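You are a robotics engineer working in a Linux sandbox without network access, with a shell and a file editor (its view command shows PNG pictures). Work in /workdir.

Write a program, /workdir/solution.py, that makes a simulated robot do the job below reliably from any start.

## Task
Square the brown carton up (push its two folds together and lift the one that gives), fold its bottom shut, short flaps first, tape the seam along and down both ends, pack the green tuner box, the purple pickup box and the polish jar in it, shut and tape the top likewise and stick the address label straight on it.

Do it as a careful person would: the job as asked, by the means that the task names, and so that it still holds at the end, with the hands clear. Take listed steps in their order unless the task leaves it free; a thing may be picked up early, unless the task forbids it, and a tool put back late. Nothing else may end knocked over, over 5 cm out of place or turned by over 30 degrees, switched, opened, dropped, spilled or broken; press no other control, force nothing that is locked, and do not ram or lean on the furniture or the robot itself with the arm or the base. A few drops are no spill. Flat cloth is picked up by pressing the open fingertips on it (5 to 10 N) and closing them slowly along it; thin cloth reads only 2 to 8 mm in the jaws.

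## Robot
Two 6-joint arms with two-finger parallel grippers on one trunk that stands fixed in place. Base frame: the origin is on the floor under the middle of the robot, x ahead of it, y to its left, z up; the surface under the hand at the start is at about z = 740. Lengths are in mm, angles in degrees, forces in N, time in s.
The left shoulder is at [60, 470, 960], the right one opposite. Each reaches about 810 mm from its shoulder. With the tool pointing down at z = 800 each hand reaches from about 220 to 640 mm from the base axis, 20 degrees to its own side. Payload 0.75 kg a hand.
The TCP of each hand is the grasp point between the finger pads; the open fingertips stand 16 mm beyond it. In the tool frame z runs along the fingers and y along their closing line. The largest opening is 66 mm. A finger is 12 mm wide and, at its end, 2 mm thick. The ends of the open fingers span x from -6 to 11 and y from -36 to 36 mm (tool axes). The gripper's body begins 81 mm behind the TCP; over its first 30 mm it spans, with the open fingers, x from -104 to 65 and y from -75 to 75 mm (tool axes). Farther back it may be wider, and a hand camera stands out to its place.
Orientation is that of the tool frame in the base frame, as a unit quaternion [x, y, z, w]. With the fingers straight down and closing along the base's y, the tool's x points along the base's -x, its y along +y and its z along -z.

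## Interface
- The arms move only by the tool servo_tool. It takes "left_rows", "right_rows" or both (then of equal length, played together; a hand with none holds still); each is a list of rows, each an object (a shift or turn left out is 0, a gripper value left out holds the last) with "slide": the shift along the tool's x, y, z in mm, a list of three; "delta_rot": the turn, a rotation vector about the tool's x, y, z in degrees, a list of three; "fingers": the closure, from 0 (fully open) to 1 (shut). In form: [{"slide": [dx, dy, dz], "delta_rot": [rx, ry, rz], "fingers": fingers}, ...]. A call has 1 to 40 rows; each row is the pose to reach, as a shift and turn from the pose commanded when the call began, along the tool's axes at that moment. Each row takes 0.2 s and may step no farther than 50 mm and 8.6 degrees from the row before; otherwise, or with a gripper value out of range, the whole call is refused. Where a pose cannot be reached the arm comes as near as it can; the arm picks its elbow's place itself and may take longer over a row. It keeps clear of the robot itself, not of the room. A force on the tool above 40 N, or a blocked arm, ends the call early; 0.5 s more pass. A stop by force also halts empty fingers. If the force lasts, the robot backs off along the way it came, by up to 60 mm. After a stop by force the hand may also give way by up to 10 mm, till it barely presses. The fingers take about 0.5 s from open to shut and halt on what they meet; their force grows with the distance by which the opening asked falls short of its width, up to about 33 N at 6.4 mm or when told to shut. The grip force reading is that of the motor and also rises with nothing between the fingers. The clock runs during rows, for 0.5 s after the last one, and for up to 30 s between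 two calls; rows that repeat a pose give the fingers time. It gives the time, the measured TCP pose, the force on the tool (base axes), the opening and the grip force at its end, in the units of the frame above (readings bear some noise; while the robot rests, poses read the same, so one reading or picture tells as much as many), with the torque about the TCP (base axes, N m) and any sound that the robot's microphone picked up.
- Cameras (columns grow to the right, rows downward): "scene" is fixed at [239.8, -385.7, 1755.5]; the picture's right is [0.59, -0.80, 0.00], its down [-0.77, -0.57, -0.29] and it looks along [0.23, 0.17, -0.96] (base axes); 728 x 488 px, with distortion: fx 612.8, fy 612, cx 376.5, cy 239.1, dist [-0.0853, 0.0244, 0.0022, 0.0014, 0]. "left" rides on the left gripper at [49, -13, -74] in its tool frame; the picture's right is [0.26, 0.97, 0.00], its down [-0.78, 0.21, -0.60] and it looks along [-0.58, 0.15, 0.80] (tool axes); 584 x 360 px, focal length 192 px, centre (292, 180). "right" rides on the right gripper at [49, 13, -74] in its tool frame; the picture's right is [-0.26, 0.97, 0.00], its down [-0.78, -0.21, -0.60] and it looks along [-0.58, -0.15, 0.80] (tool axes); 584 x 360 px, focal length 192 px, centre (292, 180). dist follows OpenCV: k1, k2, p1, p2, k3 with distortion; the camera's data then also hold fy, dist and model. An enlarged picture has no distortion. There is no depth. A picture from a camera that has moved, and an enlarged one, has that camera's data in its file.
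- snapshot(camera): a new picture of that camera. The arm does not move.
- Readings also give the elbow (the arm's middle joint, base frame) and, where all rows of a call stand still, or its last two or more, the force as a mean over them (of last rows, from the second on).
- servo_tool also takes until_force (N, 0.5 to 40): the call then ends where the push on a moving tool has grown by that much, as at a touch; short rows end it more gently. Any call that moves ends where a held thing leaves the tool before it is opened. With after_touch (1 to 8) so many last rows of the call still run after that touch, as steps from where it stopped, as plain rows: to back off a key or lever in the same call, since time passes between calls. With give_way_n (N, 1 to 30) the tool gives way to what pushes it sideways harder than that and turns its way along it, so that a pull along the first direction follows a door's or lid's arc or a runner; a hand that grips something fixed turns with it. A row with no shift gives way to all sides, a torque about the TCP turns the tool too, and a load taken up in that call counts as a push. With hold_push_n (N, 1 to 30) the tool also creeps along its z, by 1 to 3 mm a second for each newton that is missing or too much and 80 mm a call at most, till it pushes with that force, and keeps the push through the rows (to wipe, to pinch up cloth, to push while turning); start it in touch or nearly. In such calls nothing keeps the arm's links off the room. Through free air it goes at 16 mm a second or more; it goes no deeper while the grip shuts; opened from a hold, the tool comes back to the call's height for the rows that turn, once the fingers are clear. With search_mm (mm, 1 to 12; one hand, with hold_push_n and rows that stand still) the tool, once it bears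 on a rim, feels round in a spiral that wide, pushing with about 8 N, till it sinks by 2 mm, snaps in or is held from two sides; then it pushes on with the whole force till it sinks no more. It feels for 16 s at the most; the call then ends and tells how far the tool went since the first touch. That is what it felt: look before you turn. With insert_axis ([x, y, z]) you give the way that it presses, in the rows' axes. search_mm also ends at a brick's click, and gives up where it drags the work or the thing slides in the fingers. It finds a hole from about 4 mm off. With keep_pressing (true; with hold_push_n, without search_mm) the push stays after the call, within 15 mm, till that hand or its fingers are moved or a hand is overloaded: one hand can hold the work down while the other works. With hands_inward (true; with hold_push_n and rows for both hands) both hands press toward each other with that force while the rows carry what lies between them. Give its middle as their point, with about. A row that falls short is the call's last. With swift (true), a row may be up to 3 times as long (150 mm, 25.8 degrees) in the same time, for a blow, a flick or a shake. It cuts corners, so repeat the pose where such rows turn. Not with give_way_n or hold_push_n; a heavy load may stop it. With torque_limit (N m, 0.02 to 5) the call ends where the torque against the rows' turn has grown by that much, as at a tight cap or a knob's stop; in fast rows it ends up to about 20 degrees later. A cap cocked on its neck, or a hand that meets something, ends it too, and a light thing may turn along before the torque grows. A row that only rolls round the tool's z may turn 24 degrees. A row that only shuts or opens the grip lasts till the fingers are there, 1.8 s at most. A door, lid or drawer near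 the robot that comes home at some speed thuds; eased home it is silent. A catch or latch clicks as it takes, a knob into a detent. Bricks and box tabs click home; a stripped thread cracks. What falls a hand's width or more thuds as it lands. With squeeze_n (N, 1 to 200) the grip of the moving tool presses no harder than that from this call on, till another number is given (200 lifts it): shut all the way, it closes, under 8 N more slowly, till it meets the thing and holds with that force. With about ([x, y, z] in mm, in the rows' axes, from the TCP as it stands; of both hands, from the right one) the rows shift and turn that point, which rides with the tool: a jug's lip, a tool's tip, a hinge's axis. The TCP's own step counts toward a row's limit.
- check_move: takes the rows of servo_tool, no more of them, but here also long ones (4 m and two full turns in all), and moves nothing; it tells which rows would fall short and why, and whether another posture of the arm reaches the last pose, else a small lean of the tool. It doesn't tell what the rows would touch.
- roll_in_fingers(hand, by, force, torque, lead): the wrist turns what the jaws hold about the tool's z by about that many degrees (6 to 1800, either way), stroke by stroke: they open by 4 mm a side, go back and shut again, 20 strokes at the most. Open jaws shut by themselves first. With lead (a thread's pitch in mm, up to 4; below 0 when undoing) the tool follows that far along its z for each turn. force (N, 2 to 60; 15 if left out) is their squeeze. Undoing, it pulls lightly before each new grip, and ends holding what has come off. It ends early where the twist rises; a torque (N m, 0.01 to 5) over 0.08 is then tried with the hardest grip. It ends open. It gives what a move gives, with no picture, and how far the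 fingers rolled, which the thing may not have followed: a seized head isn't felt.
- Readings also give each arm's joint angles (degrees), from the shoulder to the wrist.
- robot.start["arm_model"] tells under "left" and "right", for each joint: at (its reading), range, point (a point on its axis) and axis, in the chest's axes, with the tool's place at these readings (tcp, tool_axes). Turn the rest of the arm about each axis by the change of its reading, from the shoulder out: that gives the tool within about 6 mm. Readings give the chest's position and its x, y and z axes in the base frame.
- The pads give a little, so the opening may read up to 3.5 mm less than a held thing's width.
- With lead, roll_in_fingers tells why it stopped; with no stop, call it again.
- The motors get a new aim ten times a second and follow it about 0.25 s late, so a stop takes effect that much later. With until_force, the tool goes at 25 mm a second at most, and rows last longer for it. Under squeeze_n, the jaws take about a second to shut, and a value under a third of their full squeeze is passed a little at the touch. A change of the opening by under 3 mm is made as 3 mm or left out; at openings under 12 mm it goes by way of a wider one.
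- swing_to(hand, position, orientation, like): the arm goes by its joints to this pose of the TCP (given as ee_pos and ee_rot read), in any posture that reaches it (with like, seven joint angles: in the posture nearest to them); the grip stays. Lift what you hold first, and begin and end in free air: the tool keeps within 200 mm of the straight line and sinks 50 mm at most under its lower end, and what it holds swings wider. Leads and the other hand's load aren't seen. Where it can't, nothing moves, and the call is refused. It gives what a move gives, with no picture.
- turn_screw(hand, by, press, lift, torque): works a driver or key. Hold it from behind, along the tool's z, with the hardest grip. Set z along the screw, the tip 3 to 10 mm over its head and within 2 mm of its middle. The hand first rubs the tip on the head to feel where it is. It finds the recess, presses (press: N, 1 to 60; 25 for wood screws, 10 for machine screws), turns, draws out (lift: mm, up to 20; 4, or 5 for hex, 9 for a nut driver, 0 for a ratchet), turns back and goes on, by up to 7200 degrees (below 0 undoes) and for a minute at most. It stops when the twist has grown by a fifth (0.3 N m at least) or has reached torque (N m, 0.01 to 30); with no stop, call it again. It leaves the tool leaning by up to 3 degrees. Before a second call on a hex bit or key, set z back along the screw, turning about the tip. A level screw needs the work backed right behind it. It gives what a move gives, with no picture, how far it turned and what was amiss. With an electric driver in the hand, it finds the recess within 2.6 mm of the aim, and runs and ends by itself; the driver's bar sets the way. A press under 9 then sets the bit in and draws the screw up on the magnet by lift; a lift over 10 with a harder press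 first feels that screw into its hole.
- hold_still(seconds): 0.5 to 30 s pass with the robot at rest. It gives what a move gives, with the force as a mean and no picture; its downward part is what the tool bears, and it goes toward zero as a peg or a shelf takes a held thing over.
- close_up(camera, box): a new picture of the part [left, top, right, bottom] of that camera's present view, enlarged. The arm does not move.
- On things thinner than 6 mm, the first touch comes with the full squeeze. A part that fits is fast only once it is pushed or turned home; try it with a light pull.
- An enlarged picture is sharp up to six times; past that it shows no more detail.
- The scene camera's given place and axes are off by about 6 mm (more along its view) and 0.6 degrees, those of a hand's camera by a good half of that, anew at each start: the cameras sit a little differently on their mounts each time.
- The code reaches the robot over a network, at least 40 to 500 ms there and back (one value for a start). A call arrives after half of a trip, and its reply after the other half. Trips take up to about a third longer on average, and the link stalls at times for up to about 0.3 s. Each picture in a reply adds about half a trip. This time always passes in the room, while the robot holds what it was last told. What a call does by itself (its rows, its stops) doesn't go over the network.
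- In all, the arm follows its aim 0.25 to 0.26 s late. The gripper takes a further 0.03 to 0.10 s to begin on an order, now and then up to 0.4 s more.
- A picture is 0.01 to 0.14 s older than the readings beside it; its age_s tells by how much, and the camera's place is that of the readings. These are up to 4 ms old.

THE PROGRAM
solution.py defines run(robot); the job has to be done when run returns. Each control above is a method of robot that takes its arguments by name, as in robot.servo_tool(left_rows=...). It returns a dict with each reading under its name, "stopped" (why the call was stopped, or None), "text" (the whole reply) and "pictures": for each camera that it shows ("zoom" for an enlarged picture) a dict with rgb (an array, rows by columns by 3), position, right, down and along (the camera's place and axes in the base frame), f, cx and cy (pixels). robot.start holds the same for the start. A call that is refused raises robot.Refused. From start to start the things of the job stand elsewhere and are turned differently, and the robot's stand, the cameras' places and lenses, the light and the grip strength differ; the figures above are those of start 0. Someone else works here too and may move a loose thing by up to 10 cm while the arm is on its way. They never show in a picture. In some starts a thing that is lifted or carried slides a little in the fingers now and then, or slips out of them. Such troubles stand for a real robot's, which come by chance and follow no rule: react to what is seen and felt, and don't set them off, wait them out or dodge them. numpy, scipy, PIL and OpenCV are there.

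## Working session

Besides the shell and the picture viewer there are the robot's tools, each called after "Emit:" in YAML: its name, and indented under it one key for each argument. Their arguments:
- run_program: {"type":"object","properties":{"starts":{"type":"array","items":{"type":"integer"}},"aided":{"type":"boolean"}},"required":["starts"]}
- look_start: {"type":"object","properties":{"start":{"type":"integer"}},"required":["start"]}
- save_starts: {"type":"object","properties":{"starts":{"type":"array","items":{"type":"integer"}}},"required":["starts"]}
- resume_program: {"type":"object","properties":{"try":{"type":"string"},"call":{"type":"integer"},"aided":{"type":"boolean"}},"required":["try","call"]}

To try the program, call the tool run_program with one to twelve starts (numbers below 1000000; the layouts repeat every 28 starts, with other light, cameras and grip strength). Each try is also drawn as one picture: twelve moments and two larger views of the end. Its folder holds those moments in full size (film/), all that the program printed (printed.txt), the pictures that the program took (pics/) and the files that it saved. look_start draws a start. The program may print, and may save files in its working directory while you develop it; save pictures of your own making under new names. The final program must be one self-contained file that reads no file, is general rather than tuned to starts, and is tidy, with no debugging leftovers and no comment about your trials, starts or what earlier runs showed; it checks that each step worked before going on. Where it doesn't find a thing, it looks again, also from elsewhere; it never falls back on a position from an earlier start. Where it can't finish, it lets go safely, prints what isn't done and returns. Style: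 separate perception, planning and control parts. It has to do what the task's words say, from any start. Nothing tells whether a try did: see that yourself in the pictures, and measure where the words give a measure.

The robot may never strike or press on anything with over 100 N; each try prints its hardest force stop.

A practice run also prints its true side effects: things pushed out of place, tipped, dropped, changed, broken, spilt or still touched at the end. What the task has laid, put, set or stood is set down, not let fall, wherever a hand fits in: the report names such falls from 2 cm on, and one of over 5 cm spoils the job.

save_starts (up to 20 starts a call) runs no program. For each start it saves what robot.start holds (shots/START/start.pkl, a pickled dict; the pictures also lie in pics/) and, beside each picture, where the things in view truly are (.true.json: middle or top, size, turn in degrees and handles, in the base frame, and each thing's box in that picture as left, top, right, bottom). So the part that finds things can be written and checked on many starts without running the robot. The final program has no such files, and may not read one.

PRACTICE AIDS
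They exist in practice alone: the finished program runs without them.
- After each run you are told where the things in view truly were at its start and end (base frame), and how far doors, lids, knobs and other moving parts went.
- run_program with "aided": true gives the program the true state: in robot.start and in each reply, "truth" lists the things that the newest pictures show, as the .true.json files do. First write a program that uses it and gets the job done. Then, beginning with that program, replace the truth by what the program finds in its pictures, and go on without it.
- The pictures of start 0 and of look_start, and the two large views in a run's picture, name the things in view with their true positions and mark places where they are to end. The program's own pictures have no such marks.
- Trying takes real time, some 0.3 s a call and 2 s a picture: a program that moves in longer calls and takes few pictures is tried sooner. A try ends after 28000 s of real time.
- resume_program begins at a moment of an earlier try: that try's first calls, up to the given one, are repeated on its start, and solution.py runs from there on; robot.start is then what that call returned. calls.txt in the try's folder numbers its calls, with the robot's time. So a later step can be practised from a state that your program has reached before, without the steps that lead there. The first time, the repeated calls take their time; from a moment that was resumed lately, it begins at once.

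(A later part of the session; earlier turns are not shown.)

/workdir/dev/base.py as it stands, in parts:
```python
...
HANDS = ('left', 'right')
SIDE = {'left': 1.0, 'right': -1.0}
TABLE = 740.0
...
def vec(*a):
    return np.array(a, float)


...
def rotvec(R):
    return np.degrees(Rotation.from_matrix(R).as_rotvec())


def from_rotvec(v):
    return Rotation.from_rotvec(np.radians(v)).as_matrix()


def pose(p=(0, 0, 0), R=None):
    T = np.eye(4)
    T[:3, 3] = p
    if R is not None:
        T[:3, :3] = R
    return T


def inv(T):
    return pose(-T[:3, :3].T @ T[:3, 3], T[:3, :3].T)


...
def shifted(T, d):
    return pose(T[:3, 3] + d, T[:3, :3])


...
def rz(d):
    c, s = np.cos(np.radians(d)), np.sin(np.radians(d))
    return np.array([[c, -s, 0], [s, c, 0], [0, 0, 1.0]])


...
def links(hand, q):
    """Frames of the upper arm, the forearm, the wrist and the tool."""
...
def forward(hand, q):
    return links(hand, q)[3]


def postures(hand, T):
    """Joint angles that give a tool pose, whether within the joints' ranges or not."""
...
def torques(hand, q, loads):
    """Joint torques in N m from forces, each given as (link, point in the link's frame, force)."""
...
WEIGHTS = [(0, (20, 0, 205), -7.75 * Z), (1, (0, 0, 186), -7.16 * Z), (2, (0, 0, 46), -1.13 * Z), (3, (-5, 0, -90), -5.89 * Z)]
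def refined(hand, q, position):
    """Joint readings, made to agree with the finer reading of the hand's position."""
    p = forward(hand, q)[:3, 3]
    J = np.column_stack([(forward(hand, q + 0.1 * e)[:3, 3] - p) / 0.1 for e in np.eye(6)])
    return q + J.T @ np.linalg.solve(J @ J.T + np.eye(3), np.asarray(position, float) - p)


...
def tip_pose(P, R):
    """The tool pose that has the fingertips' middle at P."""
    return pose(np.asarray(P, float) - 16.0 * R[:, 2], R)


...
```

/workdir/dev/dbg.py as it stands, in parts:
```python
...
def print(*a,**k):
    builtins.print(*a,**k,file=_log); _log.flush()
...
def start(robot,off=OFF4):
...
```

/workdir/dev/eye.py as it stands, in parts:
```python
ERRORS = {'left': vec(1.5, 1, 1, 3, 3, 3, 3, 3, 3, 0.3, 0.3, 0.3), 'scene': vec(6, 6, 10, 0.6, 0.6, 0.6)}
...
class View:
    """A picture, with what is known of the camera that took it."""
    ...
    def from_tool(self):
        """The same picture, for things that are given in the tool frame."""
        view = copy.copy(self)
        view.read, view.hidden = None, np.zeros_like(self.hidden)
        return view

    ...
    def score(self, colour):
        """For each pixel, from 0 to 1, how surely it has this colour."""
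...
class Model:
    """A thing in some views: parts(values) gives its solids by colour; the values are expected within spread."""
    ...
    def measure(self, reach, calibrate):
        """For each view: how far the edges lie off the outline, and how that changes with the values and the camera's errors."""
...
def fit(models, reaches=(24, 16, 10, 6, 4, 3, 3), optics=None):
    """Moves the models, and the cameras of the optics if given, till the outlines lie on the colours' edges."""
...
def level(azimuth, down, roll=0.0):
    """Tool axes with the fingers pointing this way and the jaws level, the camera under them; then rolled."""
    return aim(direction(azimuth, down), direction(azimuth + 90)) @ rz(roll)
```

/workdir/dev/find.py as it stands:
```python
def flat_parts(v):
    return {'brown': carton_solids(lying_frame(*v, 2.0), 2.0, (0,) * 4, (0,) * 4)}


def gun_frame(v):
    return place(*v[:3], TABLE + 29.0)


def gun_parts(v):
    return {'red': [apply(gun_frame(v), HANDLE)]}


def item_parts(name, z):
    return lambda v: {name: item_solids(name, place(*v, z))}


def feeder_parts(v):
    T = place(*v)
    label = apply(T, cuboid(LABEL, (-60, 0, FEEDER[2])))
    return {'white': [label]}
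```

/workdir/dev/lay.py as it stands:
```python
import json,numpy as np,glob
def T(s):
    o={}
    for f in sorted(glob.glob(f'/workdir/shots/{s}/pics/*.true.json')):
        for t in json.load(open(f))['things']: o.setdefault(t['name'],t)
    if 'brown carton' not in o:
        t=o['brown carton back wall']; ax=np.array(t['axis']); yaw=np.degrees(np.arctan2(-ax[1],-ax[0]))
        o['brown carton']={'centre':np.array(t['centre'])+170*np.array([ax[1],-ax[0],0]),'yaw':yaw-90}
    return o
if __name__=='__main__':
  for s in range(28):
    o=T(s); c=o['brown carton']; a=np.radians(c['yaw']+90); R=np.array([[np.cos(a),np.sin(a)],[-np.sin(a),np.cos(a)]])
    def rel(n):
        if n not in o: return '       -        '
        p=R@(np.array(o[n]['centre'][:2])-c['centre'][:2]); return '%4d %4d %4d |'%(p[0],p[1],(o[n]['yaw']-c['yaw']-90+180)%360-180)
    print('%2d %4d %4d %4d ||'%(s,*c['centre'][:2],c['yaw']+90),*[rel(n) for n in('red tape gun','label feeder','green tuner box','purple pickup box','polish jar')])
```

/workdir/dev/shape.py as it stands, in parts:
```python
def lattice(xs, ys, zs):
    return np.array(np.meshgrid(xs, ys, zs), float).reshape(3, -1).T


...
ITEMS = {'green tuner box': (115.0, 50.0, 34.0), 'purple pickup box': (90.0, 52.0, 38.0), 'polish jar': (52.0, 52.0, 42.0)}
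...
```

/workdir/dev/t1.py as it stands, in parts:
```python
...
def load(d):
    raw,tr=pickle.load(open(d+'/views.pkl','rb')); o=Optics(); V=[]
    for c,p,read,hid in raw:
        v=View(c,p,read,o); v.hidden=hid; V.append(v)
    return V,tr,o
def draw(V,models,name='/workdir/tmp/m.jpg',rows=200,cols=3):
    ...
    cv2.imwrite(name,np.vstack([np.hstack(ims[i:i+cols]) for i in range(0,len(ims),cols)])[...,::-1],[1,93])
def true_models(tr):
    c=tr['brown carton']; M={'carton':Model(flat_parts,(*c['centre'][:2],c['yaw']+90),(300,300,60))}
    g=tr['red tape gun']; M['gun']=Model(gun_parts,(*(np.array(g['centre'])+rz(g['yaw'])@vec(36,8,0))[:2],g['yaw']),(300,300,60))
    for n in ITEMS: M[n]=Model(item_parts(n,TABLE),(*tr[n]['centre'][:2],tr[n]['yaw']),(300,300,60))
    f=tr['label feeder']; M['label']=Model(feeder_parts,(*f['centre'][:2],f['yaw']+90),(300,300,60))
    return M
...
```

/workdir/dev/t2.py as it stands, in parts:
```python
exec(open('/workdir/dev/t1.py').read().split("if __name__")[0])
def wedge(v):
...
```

View /workdir/tmp/m.jpg

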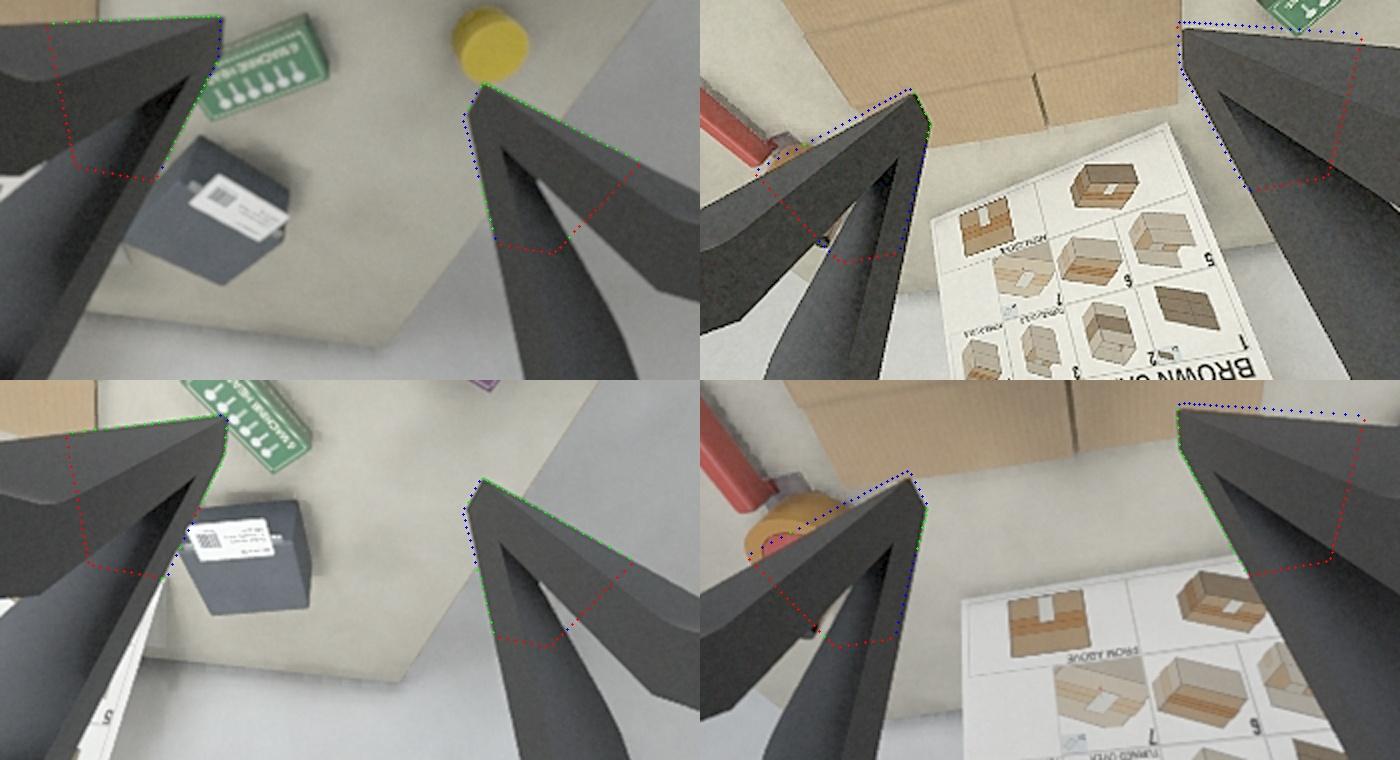

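```bash
cd /workdir; sed -i "s/^ERRORS = .*/ERRORS = {'left': vec(1.5, 1, 1, 3, 3, 3, 2.5, 2.5, 5, 0.3, 0.3, 0.3), 'scene': vec(5, 5, 12, 0.6, 0.6, 0.6)}/" dev/eye.py
cat >> dev/find.py <<'E'


def fingertip_parts(_):
    """The ends of the open fingers, in the tool frame."""
    return {'dark': [np.vstack([lattice((-1 - 0.16 * d, 10.4 + 0.223 * d), [k * (33 + w) for w in (0, 0.6 + 0.38 * d)], (15.1 - d,))
                                for d in (0, 36)]) for k in (-1, 1)]}
E
python3 - <<'E'
s=open('/workdir/dev/t1.py').read()
s=s[:s.index("def true_models")]+'''def true_models(tr,V,sp=(300,300,60)):
    c=tr['brown carton']; M={'carton':Model(flat_parts,(*c['centre'][:2],c['yaw']+90),sp,V)}
    g=tr['red tape gun']; M['gun']=Model(gun_parts,(*(np.array(g['centre'])+rz(g['yaw'])@vec(36,8,0))[:2],g['yaw']),(300,300,60),V)
    for n in ITEMS: M[n]=Model(item_parts(n,TABLE),(*tr[n]['centre'][:2],tr[n]['yaw']),sp,V)
    f=tr['label feeder']; M['label']=Model(feeder_parts,(*f['centre'][:2],f['yaw']+90),sp,V)
    return M
def tips(s,o):
    d=pickle.load(open('/workdir/shots/%s/start.pkl'%s,'rb')); out=[]
    for h in HANDS:
        q=refined(h,np.delete(np.array(d[h+'_joint angles'],float),2),d[h+'_ee_pos'])
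        v=View(h,d['pictures'][h],q,o); v.hidden[115:]=1; v.score('dark'); out.append(v.from_tool())
    return Model(fingertip_parts,(),(),out)
if __name__=='__main__':
  for s in sys.argv[1:]:
    O=[]
    for sp in ((.3,.3,.3),(300,300,60)):
        V,tr,o=load('/workdir/runs/050_start'+s); M=true_models(tr,V,sp); t=time.time(); [v.score('brown') for v in V]; F=tips(s,o)
        fit([F],(12,12,8,8,6,4),o); keep={h:o.error[h].copy() for h in HANDS}
        fit([F]*4+[M['carton']],(24,16,10,6,4),o)
        fit([F]*4+[m for k,m in M.items() if k!='gun'],(10,6,4,3,3),o); O.append(o); fit([M['gun']])
        print('start',s,' '.join('%s %s %.2f'%(k[:5],m.values-m.expected,m.agreement) for k,m in M.items()),'%.2f'%F.agreement)
        for c in HANDS: print('  ',c,o.error[c])
    for h in HANDS:
        qs=[postures(h,T)[0] for T in (tip_pose((430,-100,800),level(0,90)),tip_pose((430,-100,900),level(-40*SIDE[h],45)),tip_pose((400,200*SIDE[h],760),level(0,90,90))) if postures(h,T)]
        print('   tip err',h,[forward(h,q+O[1].error[h][:6])[:3,3]-forward(h,q+O[0].error[h][:6])[:3,3] for q in qs])
    if s==sys.argv[1]: draw(V,M.values())
'''
open('/workdir/dev/t1.py','w').write(s)
E
python3 dev/t1.py 4 18 26 9 | sed 's/array//g'
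```

```text
start 4 carto [-0.2 -0.  -0.1] 0.95 gun [0.7 0.2 3.1] 0.60 green [ 0.1  0.  -0. ] 0.88 purpl [ 0.  0. -0.] 0.93 polis [-0.  0.  0.] 0.57 label [ 0.1 -0.   0. ] 0.99 0.59
   left [ 2.3 -0.8  1.  -2.8 -4.7  3.1  1.2  1.8 -1.6  0.2  0.   0.1]
   right [ 0.4 -0.3  0.2 -0.7 -0.1 -2.9 -0.8 -0.6 -0.2 -0.4 -0.1 -0.2]
start 4 carto [ 5.3 -6.  -0.9] 0.99 gun [ 0.8 -6.2  2.7] 0.53 green [10.  -4.5 -1.7] 0.93 purpl [ 8.5 -3.4 -1.2] 0.96 polis [10.7 -2.5  0.2] 0.73 label [10.6 -7.6 -1.4] 0.98 0.58
   left [ 2.3  0.4 -0.5 -2.9 -4.4  2.4  1.1  1.7 -2.2 -0.  -0.   0. ]
   right [-0.5 -0.4  0.3 -0.7 -0.1 -3.  -0.9 -0.6 -0.1 -0.4 -0.1 -0.2]
   tip err left [([ 2.5, -3.4, -3.1]), ([ 4.5, -3.4, -3.1])]
   tip err right [([ 5.7, -5.8,  0.8]), ([ 5.4, -5.7,  0.7]), ([ 4.2, -5.3,  0.7])]
start 18 carto [-0.1  0.1 -0.1] 0.89 gun [-3.5 13.4  6.8] 0.69 green [0.1 0.  0. ] 0.85 purpl [-0.1 -0.   0. ] 0.77 polis [-0.1  0.  -0. ] 0.63 label [ 0.1 -0.   0. ] 0.99 0.60
   left [ 0.7  0.2 -0.1 -1.9 -0.4  4.8  2.   1.3  1.3  0.3  0.2  0. ]
   right [-0.4  0.2 -0.1  0.6 -0.2 -2.1  0.6 -1.5 -3.8  0.1  0.3  0.5]
start 18 carto [-0.1  1.1 -0.1] 0.89 gun [-3.3 14.4  7.1] 0.69 green [1.  3.5 0.3] 0.84 purpl [-1.2  1.2  0.1] 0.78 polis [-1.1  1.3 29.9] 0.59 label [0.3 1.2 0.3] 0.99 0.59
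   left [ 0.7 -0.   0.1 -1.9 -0.4  4.8  2.1  1.3  1.3  0.3  0.2  0.1]
   right [-0.2  0.4 -0.2  0.6 -0.2 -2.   0.6 -1.5 -3.8  0.1  0.3  0.5]
   tip err left [([-0.2,  0.5,  0.7]), ([-0.5,  0.6,  0.5])]
   tip err right [([-0.4,  0.9, -0.7]), ([-0.2,  1.1, -0.4]), ([-0.1,  0.9, -0.6])]
start 26 carto [-0.1 -0.1 -0.2] 0.98 gun [-0.5  1.9  1.3] 0.58 green [0.1 0.  0. ] 0.85 purpl [-0.  0.  0.] 0.95 polis [ 0. -0.  0.] 0.71 label [ 0.   0.  -0.1] 1.00 0.58
   left [-0.1 -0.3  0.2  0.9 -0.5  5.  -2.2 -3.3  0.7  0.   0.  -0.2]
   right [-0.6  0.  -0.3  0.8  0.8 -3.4 -2.9 -1.   2.5 -0.1 -0.4 -0.1]
start 26 carto [-1.7 -0.6 -0.5] 0.99 gun [-3.8  4.1  0.3] 0.60 green [0.  1.7 0.1] 0.90 purpl [-0.9  1.   0.9] 0.95 polis [ 0.8  0.7 17.8] 0.71 label [-0.2  0.  -0.7] 1.00 0.58
   left [-0.1 -0.4  0.3  1.  -0.5  4.8 -2.3 -3.2  0.3  0.   0.  -0.2]
   right [-0.6 -0.1 -0.   0.8  0.7 -3.3 -3.  -1.   2.3 -0.1 -0.4 -0. ]
   tip err left [([-0.7,  0. ,  0.4]), ([-0.7, -0. ,  0.4])]
   tip err right [([-0.8, -0.4,  0.4]), ([-1. , -0.7,  0. ]), ([-1. , -0.5,  0.4])]
start 9 carto [-0.2 -0.1  0. ] 0.94 gun [-0.3  3.7  5.2] 0.63 green [-0. -0. -0.] 0.77 purpl [-0.  0. -0.] 0.85 polis [ 0.  0. -0.] 0.60 label [ 0.1  0.  -0. ] 1.00 0.62
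   left [-1.4 -0.3  0.2  3.1  0.9 -6.3  3.1 -2.8 -3.  -0.2 -0.2 -0.2]
   right [-1.   0.4 -0.7  0.7  2.4 -2.4  2.2  1.4 -1.6 -0.   0.3  0.2]
start 9 carto [-7.2 -1.3 -0.1] 0.99 gun [-8.7  3.8  4.4] 0.70 green [-5.9 -0.5 -1.7] 0.77 purpl [-5.9  0.8 -0.3] 0.88 polis [-4.9  3.1 20.9] 0.84 label [-5.7 -0.8 -0.2] 1.00 0.63
   left [-0.9 -0.9  0.8  3.1  0.8 -6.   3.  -2.6 -3.5 -0.1 -0.1 -0.2]
   right [-0.5 -0.2  0.1  0.8  2.3 -1.9  2.2  2.1 -2.8  0.2  0.3  0.3]
   tip err left [([-5.6, -1.4,  2.4]), ([-4.1, -1.4,  2. ])]
   tip err right [([-5.1,  1. ,  1.3]), ([-5.8,  0. , -0.2]), ([-5.1,  0.5,  1.2])]
```

```bash
cd /workdir; cat > dev/t3.py <<'E'
exec(open('/workdir/dev/t1.py').read().split("if __name__")[0])
base=ERRORS['left'].copy(); MODE=None
def vpose(self,error=None):
    e = self.optics.error[self.camera] if error is None else error
    T = self.mount @ pose(e[-6:-3], from_rotvec(e[-3:]))
    if self.read is None: return T
    if not hasattr(self,'w'): self.w=torques(self.camera,self.read,WEIGHTS)
    q=self.read+e[:6]; x=e[6:-6]
    if MODE=='flex': q=q+np.r_[0,x,0]*self.w
    if MODE=='lash': q=q+np.r_[0,x,0]*np.sign(self.w)
    if MODE=='gain': q=q+x*self.read/100
    F=forward(self.camera,q)
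    if MODE=='base': F=shifted(F,x)
    if MODE=='tilt': S=pose((60,470*SIDE[self.camera],960)); F=S@pose(R=from_rotvec((*x,0)))@inv(S)@F
    if MODE=='len':
        L=links(self.camera,q); F=shifted(F,x[0]*L[0][:3,2]+x[1]*L[1][:3,2]+x[2]*L[0][:3,0])
    return F@T
View.pose=vpose
for s in sys.argv[1:]:
  for MODE,ex in ((None,[]),('flex',[.3,.5,1,1]),('lash',[0,0,1,1]),('gain',[2]*6),('base',[9,9,9]),('tilt',[1,1]),('len',[5,5,5])):
    ERRORS['left']=ERRORS['right']=np.r_[base[:6],np.array(ex)+1e-6,base[6:]]
    V,tr,o=load('/workdir/runs/050_start'+s); V=[v for v in V if v.camera!='scene']; M=true_models(tr,V,(.1,.1,.1)); [v.score('brown') for v in V]; F=tips(s,o)
    fit([F],(12,12,8,8,6,4),o); fit([F]*4+[M['carton']],(24,16,10,6,4),o); fit([F]*4+[M['carton'],M['label']],(6,4,3,3),o)
    r=np.concatenate([x[1] for x in M['carton'].measure(3,False)])
    np.set_printoptions(precision=2)
    print(s,MODE,'mad %.2f mean %.2f'%(np.median(np.abs(r)),np.median(r)),o.error['left'][6:-6],o.error['right'][6:-6])
E
python3 dev/t3.py 4 9 26
```

```text
4 None mad 0.44 mean -0.06 [] []
4 flex mad 0.36 mean -0.07 [ 0.03  0.09  1.25 -1.17] [-0.01 -0.03 -0.06  0.07]
4 lash mad 0.41 mean -0.07 [-0.    0.    0.1  -0.45] [-0.    0.   -0.05  0.01]
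4 gain mad 0.40 mean -0.03 [-0.05  0.85  0.37 -0.94  0.8   0.76] [ 0.19  0.34  0.46  0.09 -0.72 -0.33]
4 base mad 0.36 mean 0.00 [-16.29  -0.13  -4.33] [ 0.51 -1.17  4.44]
4 tilt mad 0.43 mean -0.06 [-0.19  0.3 ] [-0.05 -0.26]
4 len mad 0.42 mean -0.05 [-3.47 -2.87 -2.42] [ 3.31  0.24 -0.5 ]
9 None mad 0.45 mean 0.11 [] []
9 flex mad 0.42 mean 0.07 [ 0.01  0.09 -0.26  0.12] [-0.   -0.19 -0.81 -0.46]
9 lash mad 0.41 mean 0.08 [-0.    0.   -0.03  0.09] [ 0.   -0.   -0.32 -0.05]
9 gain mad 0.45 mean 0.02 [-0.75  0.41  0.35  0.05  0.05 -0.16] [-1.04 -1.02 -0.03  0.67 -0.28 -0.94]
9 base mad 0.36 mean -0.02 [2.25 2.24 0.77] [8.   0.08 4.37]
9 tilt mad 0.42 mean 0.12 [ 0.03 -0.35] [ 0.26 -0.75]
9 len mad 0.42 mean 0.12 [-0.03  0.23 -1.24] [1.92 4.22 2.79]
26 None mad 0.44 mean -0.01 [] []
26 flex mad 0.41 mean -0.00 [0.   0.1  0.12 0.09] [-0.02 -0.13 -0.38 -0.08]
26 lash mad 0.43 mean -0.06 [-0.    0.    0.01 -0.05] [ 0.   -0.   -0.14 -0.01]
26 gain mad 0.41 mean -0.02 [ 0.25  0.38  0.23 -0.07  0.06  0.02] [-0.32 -0.37  0.41  0.16 -0.98 -0.64]
26 base mad 0.37 mean -0.03 [-3.2  -0.07  1.46] [ 3.15 -3.55  7.45]
26 tilt mad 0.41 mean -0.05 [ 0.28 -0.24] [-0.27 -0.78]
26 len mad 0.41 mean 0.02 [-0.47 -0.   -1.22] [5.38 1.83 1.54]
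```

```bash
cd /workdir; cat > dev/t4.py <<'E'
exec(open('/workdir/dev/t1.py').read().split("if __name__")[0])
np.set_printoptions(precision=2)
for s in sys.argv[1:]:
    V,tr,o=load('/workdir/runs/050_start'+s); V=[v for v in V if v.camera!='scene']; M=true_models(tr,V,(.1,.1,.1)); [v.score('brown') for v in V]; F=tips(s,o)
    fit([F],(12,12,8,8,6,4),o); fit([F]*4+[M['carton']],(24,16,10,6,4),o); fit([F]*4+[M['carton'],M['label']],(6,4,3,3),o)
    print(s,V[0].f,V[1].f)
    for v in sorted(V,key=lambda v:v.camera):
        keep=o.error[v.camera].copy(); T0=v.pose(); E=ERRORS['left'].copy(); ERRORS['left'][:]=[1e-3]*6+[30]*3+[5]*3
        v.read=v.read+keep[:6]; o.error[v.camera][:6]=0
        m=[Model(x.parts,x.expected,(.01,)*3,[v]) for k,x in M.items() if k!='gun']; fit(m,(4,3,3,3),o); D=v.pose()
        r=np.concatenate([x[1] for x in m[0].measure(3,False)])
        print('  ',v.camera[0],v.read.round(),(D-T0)[:3,3].round(1),rotvec(D[:3,:3]@T0[:3,:3].T),'mad %.2f n %d'%(np.median(np.abs(r)),len(r)))
        o.error[v.camera][:]=keep; ERRORS['left'][:]=E
E
python3 dev/t4.py 4 9
```

```text
4 [191.8 191.8] [191.8 191.8]
   l [ 46. -11.  92.  -7.  78.  17.] [-3.7 -0.7  3.7] [0.12 0.09 0.4 ] mad 0.34 n 196
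   l [ 49.   6.  70.  13.  69. -26.] [-3.4  3.7 -2.3] [-0.37 -0.32  0.29] mad 0.21 n 136
   l [ 70.  -0.  98. -10.  37.  71.] [-5.6 -4.1 -0.6] [ 0.15 -0.54  0.5 ] mad 0.54 n 211
   l [  31.   23.   59.   35.   73. -108.] [-3.2  5.8 -3.7] [-0.01  0.02  0.32] mad 0.32 n 168
   l [ 53.  -7. 118.  41.  17. 157.] [-6.3 -2.7  1.8] [ 0.12 -0.24  0.75] mad 0.33 n 157
   l [ 58.   8.  78.   3.  61. 115.] [-0.   1.   1.4] [0.23 0.29 0.68] mad 0.11 n 112
   r [ 46. -31. 106.  -9.  85.  26.] [-0.4 -4.6  0.7] [-1.67 -1.42  3.01] mad 0.33 n 206
   r [ -29.   -8.  103.   36.   94. -105.] [0.5 3.8 5.6] [-1.48 -1.66  1.98] mad 0.28 n 158
   r [ 84.  -4.  99. -33.  93.  82.] [ 1.4 -3.3  4.7] [-1.93  0.04  3.06] mad 0.31 n 219
   r [ 40.  -6.  85.  -8.  90. -60.] [ 2.8 -0.7  2.2] [-0.82 -0.83  3.17] mad 0.10 n 102
   r [-37. -36. 140.  47.  84.  42.] [ 1.6 -1.4  2.8] [-1.53 -0.32  2.94] mad 0.15 n 99
   r [-21. -29. 108.   4.  85. -11.] [-1.8  0.3  8.1] [-2.24  0.52  2.61] mad 0.19 n 130
9 [191.8 191.8] [191.8 191.8]
   l [ 42. -10.  91.  -1.  84.   7.] [ 7.3 -4.8  7.2] [ 0.62  0.95 -0.01] mad 0.51 n 120
   l [ 45.   6.  69.  19.  75. -36.] [-5.  -2.8  3.2] [ 0.36 -0.3   0.22] mad 0.31 n 166
   l [66. -0. 98. -3. 43. 61.] [ 1.  -5.7  4.8] [0.61 0.29 0.13] mad 0.39 n 165
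   l [  27.   23.   59.   41.   78. -117.] [0.8 1.9 0.2] [-0.13 -0.12 -0.25] mad 0.40 n 122
   l [ 49.  -6. 117.  48.  23. 146.] [ 1.4  3.2 -5. ] [-0.43 -0.28 -0.39] mad 0.48 n 215
   l [ 54.   8.  77.  10.  66. 106.] [4.4 0.1 4.8] [ 0.33  0.49 -0.26] mad 0.14 n 117
   r [ 47. -31. 106.  -9.  86.  26.] [ 1.8 -6.9  1.4] [-1.    1.91  1.74] mad 0.40 n 184
   r [ -29.   -8.  103.   36.   95. -105.] [-4.1  0.2  4.4] [ 1.18 -0.17  2.26] mad 0.23 n 153
   r [ 84.  -4.  99. -33.  92.  81.] [ 6.7 -6.9  4. ] [-2.39  1.39  0.64] mad 0.42 n 257
   r [ 39.  -6.  85.  -7.  89. -60.] [-6.  -3.8 -0.6] [-1.32  1.6   1.28] mad 0.09 n 106
   r [-37. -35. 140.  47.  84.  42.] [ 3.7 -1.3  5.2] [ 1.42 -1.1   2.09] mad 0.12 n 119
   r [-22. -29. 108.   4.  85. -11.] [-4.6  9.8  9.3] [0.91 1.6  1.32] mad 0.24 n 158
```

```bash
cd /workdir; for d in runs/01[3-9]* runs/02* runs/03* runs/04[01]*; do echo -n "$(basename $d | cut -c1-3): "; grep -o 'Blrfb [-0-9,]*' $d/log.txt 2>/dev/null | cut -c7- | uniq | tr '\n' ' '; echo; done | grep ',' | cut -c1-330; cat runs/031*/solution.py | sed -n '/^def run/,$p' | grep -v RESUME | cut -c1-260;  cat runs/034*/solution.py | sed -n '/^def run/,$p' | grep -v RESUME | cut -c1-260
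```

```text
028: 0,1,0,0 0,3,0,-1 
030: 1,0,3,0 1,0,1,0 0,0,1,0 -2,0,1,0 
031: -2,0,0,0 -1,0,0,0 
032: -1,0,0,0 
033: -1,0,0,0 2,3,0,0 2,3,-1,-1 1,2,-1,-1 1,1,-1,-1 1,1,0,-1 
034: -1,0,0,0 0,1,0,0 0,2,-1,0 0,0,-1,0 0,1,-1,0 
035: 0,13,0,0 0,48,0,-1 0,34,0,-1 0,21,0,-1 0,23,0,-1 0,21,0,-1 0,24,0,-1 0,21,0,-1 13,21,0,-1 46,21,-5,-1 31,21,-1,-1 20,21,-1,-1 23,21,-1,-1 20,21,-1,-1 28,21,-1,-1 20,21,-1,-1 
036: 0,46,0,0 0,117,0,-1 0,61,0,-1 45,61,0,-1 119,60,-1,-1 62,60,-1,-1 62,60,-1,5 62,61,-1,0 62,60,-1,0 62,60,5,0 62,60,4,0 62,60,1,0 
037: 62,60,-1,-1 118,60,-1,0 125,60,-1,0 71,60,-1,0 71,120,-1,1 71,77,-1,0 71,129,-1,1 71,76,-1,1 
038: 62,60,-1,-1 104,60,-1,-1 106,92,-1,-1 104,88,-1,26 119,84,-1,18 100,81,-1,10 85,64,-1,9 68,65,6,5 66,65,-22,5 66,65,-7,5 
039: 62,60,-1,-1 95,109,-1,-1 96,109,17,-1 96,122,28,8 95,114,11,3 73,69,7,1 69,69,6,6 69,69,6,-1 92,69,7,-1 
040: 62,60,-1,-1 92,110,-1,0 99,111,-1,36 99,100,-1,37 82,88,-1,35 62,85,-1,7 62,78,7,3 62,78,6,1 117,71,14,-35 
041: 99,111,-1,36 99,100,-1,37 82,88,-1,34 90,90,-1,90 90,90,43,90 90,90,47,90 90,90,90,90 
def run(robot):
    rig=start(robot); F=pose((446,-103.5,740))
    F2=shifted(F,(0,-60,0))
    rig.both(shifted(rig.goal('left'),(0,0,9)),rig.goal('right'))
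    rig.both(shifted(rig.goal('left'),(0,-58,0)),shifted(rig.goal('right'),(0,-60,0)),mm=8); F=F2; show(rig,'slid'); snap(rig)
    L=rig.goal('left'); rig.move('left',shifted(L,(0,25,40)),shifted(L,(-20,130,170)),mm=15)
    for a,b in ((90,115),(115,131),(131,131),(131,131),(131,92)):
        rig.play({'right':[notch(F,x,4,-3 if b>a else 2) for x in np.linspace(a,b,10)[1:]]}); show(rig,'th %d'%b,'right'); snap(rig)
    rig.move('right',shifted(rig.goal('right'),(0,0,70)),mm=12); r=snap(rig); C=carton_truth(r)
    F=pose((*C[:2,3],740),rz(np.degrees(np.arctan2(C[1,2],C[0,2])))); W=pose((410,-170,740),rz(28))
    W=pose((400,-180,740),rz(28)); e,g=best_stand(F,W); print(e,g); P=stand_path(F,W,g); T=P[0]
    rig.swing('right',posture('right',shifted(T,(0,0,130)))); rig.move('right',T,fingers=0.3); rig.move('right',P[1],mm=12); rig.grip('right',1); show(rig,'gripped','right')
    for a in (0,30,60):
        rig.play({'right':[stand_pose(F,W,p,g) for p in np.arange(a+3,a+31,3)]}); show(rig,'phi %d'%(a+30),'right'); carton_truth(snap(rig))
    rig.grip('right',0.3); rig.move('right',*P[-2:],mm=12); show(rig,'off','right'); U=upright(carton_truth(snap(rig)))
    for h in HANDS:
        T=short_pose(U,h,-22); rig.swing(h,posture(h,shifted(T,(0,0,70)))); rig.move(h,T,fingers=0.4)
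    a0=-22
    for a in (10,50,90,135):
        rig.play({h:[short_pose(U,h,x) for x in np.linspace(a0,a,9)[1:]] for h in HANDS}); a0=a; show(rig,'a %d'%a); snap(rig)
    rig.play({h:[short_pose(U,h,x) for x in np.linspace(135,60,12)[1:]] for h in HANDS}); show(rig,'back'); carton_truth(snap(rig))


def run(robot):
    rig=start(robot); C=carton_truth(snap(rig))
    F=pose((*C[:2,3],740),rz(np.degrees(np.arctan2(C[1,2],C[0,2])))); W=pose((400,-180,740),rz(28))
    e,g=best_stand(F,W); print(e,g); P=stand_path(F,W,g); T=P[0]
    travel(rig,'right',shifted(T,(0,0,110)),FIX4+[Block(F@pose((0,0,88)),(273,250,177))],0.3); rig.move('right',T,P[1],mm=15); rig.grip('right',1); show(rig,'gripped','right')
    for a in (0,60):
        rig.play({'right':[stand_pose(F,W,p,g) for p in np.arange(a+2.5,min(a+61,91),2.5)]}); show(rig,'phi','right'); carton_truth(snap(rig))
    rig.grip('right',0.3); rig.move('right',*P[-2:],mm=12); show(rig,'off','right')
    for k in (-1,1):
        U=seam_truth(snap(rig)) if not hasattr(robot,'pics') else W@pose((0,0,183),rz(90))
        travel(rig,'right',short_pose(U,k,-15,98),FIX4+[carton_block(U)],0); rig.move('right',short_pose(U,k,-15,76),mm=10)
        a0=-15
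        for a in (20,50,90,135):
            rig.play({'right':[short_pose(U,k,x,spiral(x)) for x in np.linspace(a0,a,9)[1:]]}); a0=a; show(rig,'a %d'%a,'right'); seam_truth(snap(rig))
        rig.play({'right':[short_pose(U,k,x,50) for x in np.linspace(135,70,8)[1:]]}); rig.move('right',shifted(rig.goal('right'),(0,0,85)))
    seam_truth(snap(rig))
```

```bash
cd /workdir; for n in 028 029 030; do echo "== $n"; cat runs/$n*/solution.py | sed -n '/^def run/,$p' | grep -v RESUME | cut -c1-300; head -1 runs/$n*/calls.txt | cut -c1-100; done | tail -42; python3 dev/lay.py | cut -c1-200
```

```text
1 0.2 s snapshot
== 029
def run(robot):
    rig=start(robot); F=pose((445,-115,740))
    dz=0.0
    rig.move('right',notch(F,2,-12,dz))
    rig.touch('right',Y,50,4); show(rig,'met'); snap(rig)
    pre=(rig.at('right')[1,3]-notch(F,2,0)[1,3]); print('pre',pre)
    rig.move('right',notch(F,2,pre+8,dz)); rig.move('right',notch(F,8,pre+8,dz),mm=4)
    for k in (8,12,16,20,25):
        rig.move('right',notch(F,8,pre+k,dz),mm=4); show(rig,'k %d'%k); snap(rig)
    a=8
    for th in (16,30,60,90):
        rig.play({'right':[notch(F,x,pre+np.interp(x,(8,20),(25,5)),dz) for x in np.arange(a+2,th+1,2)]}); a=th; show(rig,'th %d'%th); snap(rig)
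    MEMO.update(pre=pre,dz=dz); snap(rig)


1 0.2 s snapshot
== 030
def run(robot):
    rig=start(robot); F=pose((446,-103.5,740))
    rig.play({'right':[notch(F,x,np.interp(x,(8,20,90),(12,7,4)),np.interp(x,(8,60,90),(0,0,-3))) for x in np.arange(10,91,2.5)]}); show(rig,'90'); snap(rig)
    L=rig.goal('left'); rig.move('left',shifted(L,(0,25,40)),shifted(L,(-20,130,170)),mm=15)
    for a,b in ((90,115),(115,137),(137,88)):
        rig.play({'right':[notch(F,x,4,-3 if b>a else 2) for x in np.linspace(a,b,10)[1:]]}); show(rig,'th %d'%b,'right'); snap(rig)
    rig.move('right',shifted(rig.goal('right'),(0,-10,70)),mm=12); r=snap(rig); C=carton_truth(r)
    F=pose((*C[:2,3],740),rz(np.degrees(np.arctan2(C[1,2],C[0,2])))); W=pose((410,-170,740),rz(28))
    e,g=best_stand(F,W); print(e,g); P=stand_path(F,W,g); T=P[0]
    rig.swing('right',posture('right',shifted(T,(0,0,130)))); rig.move('right',T,fingers=0.3); rig.move('right',P[1],mm=12); rig.grip('right',1); show(rig,'gripped','right')
    for a in (0,30,60):
        rig.play({'right':[stand_pose(F,W,p,g) for p in np.arange(a+3,a+31,3)]}); show(rig,'phi %d'%(a+30),'right'); carton_truth(snap(rig))
    rig.grip('right',0.3); rig.move('right',*P[-2:],mm=12); show(rig,'off','right'); U=upright(carton_truth(snap(rig)))
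    for h in HANDS:
        T=short_pose(U,h,-22); rig.swing(h,posture(h,shifted(T,(0,0,70)))); rig.move(h,T,fingers=0.4)
    a0=-22
    for a in (10,50,90,135):
        rig.play({h:[short_pose(U,h,x) for x in np.linspace(a0,a,9)[1:]] for h in HANDS}); a0=a; show(rig,'a %d'%a); snap(rig)
    rig.play({h:[short_pose(U,h,x) for x in np.linspace(135,60,12)[1:]] for h in HANDS}); show(rig,'back'); carton_truth(snap(rig))



1 0.2 s snapshot
 0  441 -182   -5 ||        -          160  252 -112 |   -7  253  -47 | -146  203  167 |  -99  421  -59 |
 1  399 -238   -8 ||  155 -353    3 |  186  296  -63 |   21  255 -123 | -122  420   -7 | -108  298   41 |
 2  445 -165    0 ||        -          131  240  -90 |   27  198  -90 | -113  339  177 | -116  428  124 |
 3  454 -214    8 ||        -                -           87  489  140 |   23  219  -95 |   43  367  -17 |
 4  445 -115    0 ||        -          131  240  -90 |   -1  223  102 | -113  241  155 |  -92  364  -56 |
 5  491  -70    5 ||        -          194  278 -116 |   74  244  -95 |  -35  228  -27 |   26  392 -124 |
 6  481 -186  -16 ||        -           44  278  -68 | -182  199 -128 | -122  414 -112 | -240  353  -19 |
 7  453 -126  -12 ||        -          160  284 -101 |  -46  328   -9 | -112  179  159 |    1  222 -139 |
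 8  508 -140   -4 ||        -                -          -65  353   75 | -113  170   21 | -177  443   -8 |
 9  484 -125  -10 ||        -           51  214  -79 | -110  227  -69 | -213  242  147 | -187  350 -171 |
10  427 -159   18 ||        -                -          173  196  -22 |   67  292  148 |  137  382  106 |
11  445  -15    0 ||        -          131  240  -90 |  -22  287   80 | -139  171  -14 | -131  415   41 |
12  415 -204   -7 ||        -           57  308  -50 | -151  321  -58 |  -99  203   -4 |    0  471 -142 |
13  494  -43    5 ||        -          117  219 -121 |  -50  213   47 | -171  185   61 | -118  336 -161 |
14  474  -68    5 ||        -                -          -28  365   56 | -123  213   81 |  -40  224   18 |
15  414 -246   -6 ||        -          140  307  -69 |  -32  355 -177 |  -82  240  -61 |   -1  476  -51 |
16  357  -65    0 ||        -          260  184  -81 |   61  186    0 |  -47  222  -82 |   88  339  -12 |
17  484 -185   -1 ||        -                -            5  219 -143 | -120  229   75 | -113  337  -51 |
18  384 -204    1 ||        -           70  207 -102 |  -34  402 -110 |  -77  200  115 |   54  371  178 |
19  318 -164   20 ||        -          219  167  -93 |  198  342   33 |   83  191   72 |  127  457  -72 |
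20  476 -261   12 ||        -                -           13  287   99 |  166  393  -74 |   14  456  -83 |
21  484 -165   20 ||        -          247  221  -95 |  182  397 -175 |  104  252   44 |   74  436 -101 |
22  500 -167  -25 ||        -                -         -169  250   17 | -159  133 -137 | -237  354  -41 |
23  435 -151    6 ||        -                -           44  381  149 |  -90  342  -69 |   12  211   22 |
24  363 -106    4 ||        -          260  270 -100 |   49  244  147 |  101  383  -53 |  -45  364  156 |
25  445 -115    0 ||        -                -           -2  205  -86 | -130  255 -128 | -115  391 -111 |
26  505 -252  -13 ||        -           69  285  -74 |  -39  243  -63 | -149  240  -78 | -174  403  -27 |
27  479  -93   16 ||        -          128  259 -119 |  -18  239 -105 |  -91  324  174 |   46  413  -29 |
```

```bash
cd /workdir; for n in 024 027 028; do echo "== $n"; cat runs/$n*/solution.py | sed -n '/^def run/,$p' | grep -v -E 'RESUME|^$' | cut -c1-260; done; grep -v -E "stops so|times; it has" runs/029*/log.txt | awk '/^     /{sub(/^ +/," ");printf "%s",$0;next}{printf "\n%s",$0}' | cut -c1-220; echo; echo == 047;  cat runs/047*/solution.py | sed -n '/^def run/,$p' | grep -v -E 'RESUME|^$' | cut -c1-260;  grep roller runs/047*/log.txt runs/048*/log.txt | cut -d: -f2- | cut -c1-140; echo == 042; cat runs/042*/solution.py | sed -n '/^def run/,$p' | grep -v -E 'RESUME|^$' | cut -c1-260 | head -9
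```

```text
== 024
def run(robot):
    rig=start(robot); r=snap(rig); F=pose((445,-115,740))
    rig.swing('left',posture('left',pose((380,200,950),aim(-Z,Y))))
    rig.swing('right',posture('right',shifted(pusher(F,2,-12),(0,0,130))))
    carry(rig,'left',item(r,'green'),(450,340)); carry(rig,'left',item(r,'purple'),(335,350)); snap(rig)
    L=F@tip_pose((0,131,1),aim(tilt(-Y,42),Y))
    print(postures('left',L))
    rig.move('left',shifted(L,(0,0,120)),fingers=1); rig.move('left',shifted(L,(0,0,25))); show(rig,'l above')
    rig.move('left',shifted(L,(0,0,-12)),mm=3,until_force=4); show(rig,'l touch')
    rig.move('right',shifted(pusher(F,2,-12),(0,0,25)),fingers=0); show(rig,'r above')
    rig.move('right',shifted(pusher(F,2,-12),(0,0,-12)),mm=3,until_force=4); show(rig,'r touch'); snap(rig)
== 027
def run(robot):
    rig=start(robot); F=pose((445,-115,740))
    rig.touch('left',-Z,40,5); show(rig,'l touch','left'); L=rig.goal('left')
    rig.move('right',shifted(pusher(F,2,-12),(0,0,25)),fingers=0); show(rig,'r above','right')
    rig.touch('right',-Z,40,2.5,2); show(rig,'r touch','right'); dz=rig.at('right')[2,3]-pusher(F,2)[2,3]+1; print('dz',dz)
    rig.move('right',shifted(pusher(F,2,-12),(0,0,dz))); show(rig,'ready')
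    rig.touch('right',Y,50,4); show(rig,'met'); snap(rig)
    pre=(rig.goal('right')[1,3]-pusher(F,2,0)[1,3]); print('pre',pre)
    for th in (2,4,6,8,11,15,20,30,45):
        rig.move('right',shifted(pusher(F,th,pre),(0,0,dz)),mm=4); show(rig,'th %d'%th); snap(rig)
== 028
def run(robot):
    rig=start(robot); F=pose((445,-115,740))
    L=F@tip_pose((-45,131,1),aim(tilt(-Y,42),Y))@pose(R=rz(180)); print(postures('left',L))
    rig.swing('left',posture('left',shifted(L,(0,0,150)))); rig.grip('left',1); rig.move('left',shifted(L,(0,0,14)))
    rig.touch('left',-Z,30,6); show(rig,'l touch','left')
    rig.swing('right',posture('right',shifted(notch(F,2,-12),(0,0,130))))
    rig.move('right',shifted(notch(F,2,-12),(0,0,10)),fingers=0); show(rig,'r above','right')
    rig.touch('right',-Z,30,2.5,2); show(rig,'r touch','right'); dz=rig.at('right')[2,3]-notch(F,2)[2,3]+1; print('dz',dz)
    rig.move('right',notch(F,2,-12,dz))
    rig.touch('right',Y,50,4); show(rig,'met'); snap(rig)
    pre=(rig.goal('right')[1,3]-notch(F,2,0)[1,3]); print('pre',pre)
    for th in (4,7,11,20,45,70,90):
        a=[x for x in np.arange(2,91,1.) if x<=th and x>MEMO.get('th',2)]; MEMO['th']=th
        rig.play({'right':[notch(F,x,pre,dz) for x in a[::-2][::-1]]}); show(rig,'th %d'%th); snap(rig)
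    MEMO.update(pre=pre,dz=dz)

[met] t=68 | L 403,13,740 lag -3,3,-9 rot 1,1,0 F -5,6,10 w 0 | R 419,-364,763 lag 1,3,-1 rot 0,0,0 F 3,-5,-4 w 66 ~ C 446,-104,742 y-90.0 t0; wall 2
pre 11.634768391435045
[k 8] t=71 | L 404,13,740 lag -3,3,-9 rot 1,1,0 F -5,8,11 w 0 | R 417,-362,776 lag 3,8,4 rot 1,0,0 F -1,-8,-9 w 66 ~ C 446,-104,746 y-90.0 t2; wall 2
[k 12] t=73 | L 404,13,740 lag -4,3,-9 rot 1,1,0 F -6,8,12 w 0 | R 418,-361,776 lag 2,11,3 rot 1,0,0 F -1,-11,-6 w 66 ~ C 446,-104,742 y-90.0 t0; wall 6
[k 16] t=74 | L 405,14,740 lag -5,2,-9 rot 1,1,0 F -6,11,12 w 0 | R 421,-360,778 lag -1,14,2 rot 1,0,0 F -3,-14,-4 w 66 ~ C 448,-102,742 y-90.0 t0; wall 7
[k 20] t=75 | L 407,15,740 lag -7,1,-9 rot 1,1,-1 F -5,12,12 w 0 | R 423,-358,778 lag -3,16,2 rot 1,0,1 F -3,-18,-3 w 66 ~ C 450,-101,742 y-90.0 t0; wall 7
[k 25] t=76 | L 409,17,740 lag -9,-1,-9 rot 1,1,-1 F -4,14,13 w 0 | R 425,-357,778 lag -5,19,2 rot 1,1,1 F -2,-21,-1 w 66 ~ C 452,-100,742 y-90.0 t0; wall 7
[th 16] t=78 | L 410,17,740 lag -9,-1,-9 rot 1,1,-1 F -3,11,13 w 0 | R 421,-354,798 lag -1,8,2 rot 1,0,0 F 1,-7,-8 w 66 ~ C 451,-100,743 y-91.0 t1; wall 12
[th 30] t=81 | L 409,17,740 lag -9,-1,-9 rot 1,1,-1 F -3,10,13 w 0 | R 421,-343,827 lag -1,11,1 rot 1,0,1 F -2,-11,-6 w 66 ~ C 450,-100,742 y-91.0 t0; wall 24
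[th 60] t=85 | L 410,17,740 lag -9,-2,-9 rot 1,1,-1 F -3,12,11 w 0 | R 427,-281,899 lag -6,11,-12 rot 0,2,1 F -7,-13,8 w 66 ~ C 452,-99,742 y-90.0 t0; wall 57
[th 90] t=89 | L 410,17,740 lag -9,-1,-9 rot 1,1,-1 F -3,10,11 w 0 | R 426,-189,928 lag -5,-3,-25 rot -2,3,1 F -12,-8,21 w 65 ~ C 452,-100,743 y-90.0 t1; wall 91 ~ C 452,-100,743 y-90.0 t1; wall 91

== 047
def run(robot):
    rig=start(robot); U=MEMO['U']; G=GTd(29.5); arm=rig.arm['right']; arm.load=[(3,apply(inv(G),(-15,-8,0)),-3.0*Z)]; arm.point=apply(inv(G),ROLLER); arm.bias[:]=0
    rig.move('left',rig.goal('left'),push=-14*Z)
    rig.move('right',gun_at(U,-160,-60,-25)@G,push=0*Z); rig.trim('right'); MEMO['g']=(-160,-60,-25,0,0)
    Zm=lambda t:(roller_at(rig,U,G,t),zoom_at(rig,apply(U,(-125,0,-25)),60))
    go(rig,U,G,[(-140,-60,-25,0,0),(-133,-52,-25,0,0),(-131,-28,-25,5,2)],3); Zm('pressed')
    go(rig,U,G,[(-131,-14,-25,5,3)]); Zm('up')
    go(rig,U,G,[(-131,0,-25,5,3)]); Zm('up')
    go(rig,U,G,[(-131,14,-22,4,4)]); Zm('up')
    go(rig,U,G,[(-131,26,-15,3,4)]); Zm('corner')
    go(rig,U,G,[(-115,26,-10,3,0),(-100,20,-10,3,-8)]); Zm('over')
    go(rig,U,G,[(-40,18,-12,3,-10)]); Zm('top')
    rig.move('left',left_pose(U,30,0,50),push=0*Z); rig.move('left',left_pose(U,200,-60,120),tip_pose((520,170,1000),aim(tilt(-Y,65),X)))
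    go(rig,U,G,[(110,18,-12,3,-10)],10); roller_at(rig,U,G,'top'); zoom_at(rig,apply(U,(0,0,-15)),130)
[pressed] t=254 roller -127,2,-32 phi -26 lag -3,-1,5 F -6,-1,-14 w 22  heard: rip
[up] t=256 roller -126,2,-16 phi -26 lag -3,0,4 F -5,-1,-14 w 22  heard: rip
[up] t=258 roller -125,1,-3 phi -26 lag -4,1,5 F -5,-1,-13 w 22  heard: rip
[up] t=259 roller -120,-1,19 phi -25 lag -4,1,0 F -5,0,-11 w 22 
[corner] t=261 roller -113,0,30 phi -19 lag -7,2,2 F -3,-3,-11 w 22 
[over] t=263 roller -84,6,20 phi -13 lag -5,-3,5 F -5,-10,9 w 22  heard: rip
[top] t=266 roller -28,8,18 phi -15 lag -3,-5,4 F -5,-10,11 w 22  heard: rip, rip
[top] t=275 roller 121,10,14 phi -15 lag -1,-4,9 F -6,6,3 w 22  heard: rip, rip, rip
[top] t=275 roller 116,13,3 phi -13 lag -2,-4,18 F -4,5,-2 w 22  heard: rip, rip, rip, snap
[corner] t=278 roller 136,17,-4 phi 8 lag 0,-6,20 F -11,11,-10 w 22 
[free] t=284 roller 137,16,-3 phi 9 lag -1,-5,19 F -7,6,-7 w 22 
[round] t=288 roller 139,11,-21 phi 55 lag 4,-1,14 F -25,15,-8 w 22 
[down] t=291 roller 138,12,-44 phi 55 lag 4,-2,13 F 6,-2,1 w 22 
[down] t=293 roller 139,12,-73 phi 55 lag 4,-3,12 F 4,-3,1 w 22 
[cut] t=295 roller 134,19,-112 phi 53 lag 0,0,0 F -15,10,-4 w 22 stopped in row 3 (right hand): the force on the tool passed its limit at 40
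[cut] t=296 roller 131,21,-134 phi 51 lag 0,0,0 F -15,10,-4 w 22 stopped in row 3 (right hand): the force on the tool passed its limit at 40
[cut] t=298 roller 128,28,-161 phi 49 lag 0,0,0 F -13,7,-4 w 22 stopped in row 3 (right hand): the force on the tool passed its limit at 40 
[cut] t=300 roller 125,31,-174 phi 46 lag 0,0,0 F -10,7,-1 w 22 stopped in row 3 (right hand): the force on the tool passed its limit at 40 
== 042
def run(robot):
    rig=start(robot); U=seam_truth(snap(rig)); MEMO['gun']=1
    rig.move('left',left_pose(U,85,0,75),left_pose(U,15,0,75),push=0*Z); rig.move('left',left_pose(U,15,0,9),mm=10,push=-14*Z); show(rig,'hold','left')
    g=pose(vec(464,-541,769)+rz(10)@vec(36,8,0),rz(10)); T=g@GTd(30); G=GTd(36); print(postures("right",T)[0])
    travel(rig,'right',shifted(T,(0,0,90)),FIX4+[carton_block(U,8)],0.2); rig.move('right',T,mm=12); rig.grip('right',1,squeeze_n=200)
    arm=rig.arm['right']; arm.load=[(3,apply(inv(G),(-15,-8,0)),-3.5*Z)]; arm.point=apply(inv(G),ROLLER)
    rig.move('right',shifted(T,(0,0,120)),mm=15); show(rig,'lifted','right'); r=snap(rig,'right'); U=seam_truth(snap(rig)); MEMO['U']=U
    x,z,_=track(-192,25); travel(rig,'right',gun_at(U,x,z,-15)@G,FIX4+[carton_block(U,8)],held=apply(inv(G),GUNPTS)); rig.trim('right'); roller_at(rig,U,G,'before'); snap(rig,'right')
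    roll(rig,U,G,[-192]*2,-15,0,12); roll(rig,U,G,[-192]*5,-15,[0,2,4,6,6]); roller_at(rig,U,G,'pressed'); zoom_at(rig,apply(U,(-130,0,-20)),110)
```

```bash
cd /workdir; head -8 runs/050_start4/calls.txt | cut -c1-100; tail -2 runs/050_start4/calls.txt | cut -c1-100; head -3 runs/048*/calls.txt | cut -c1-100; python3 - <<'E'
import json,glob,pickle,numpy as np
for s in range(28):
    T={}
    for f in glob.glob('shots/%d/pics/*.true.json'%s):
        for t in json.load(open(f))['things']: T[t['name']]=t
    c=T['brown carton']; o=[s,c['centre'][:2],c['yaw']+90]
    for n in ('leaflet','label feeder','red tape gun'):
        if n in T: o+=[n[:5],T[n]['centre'][:2],T[n]['yaw']]
    print(*o)
print(T.get('leaflet'))
E
```

```text
1 2.7 s servo_tool
2 6.4 s servo_tool
3 6.6 s snapshot
4 6.9 s snapshot
5 7.2 s snapshot
6 9.9 s servo_tool
7 16.0 s servo_tool
8 16.2 s snapshot
26 69.4 s snapshot
27 69.7 s snapshot
1 0.2 s snapshot
2 1.4 s swing_to
3 4.1 s swing_to
0 [441.0, -182.0] -5.0 label [623.0, 56.0] -117.0
1 [399.0, -238.0] -8.0 label [625.0, 30.0] -71.0 red t [504.0, -610.0] -5.0
2 [445.0, -165.0] 0.0 label [576.0, 75.0] -90.0Traceback (most recent call last):
  File "<stdin>", line 6, in <module>
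KeyError: 'brown carton'
```

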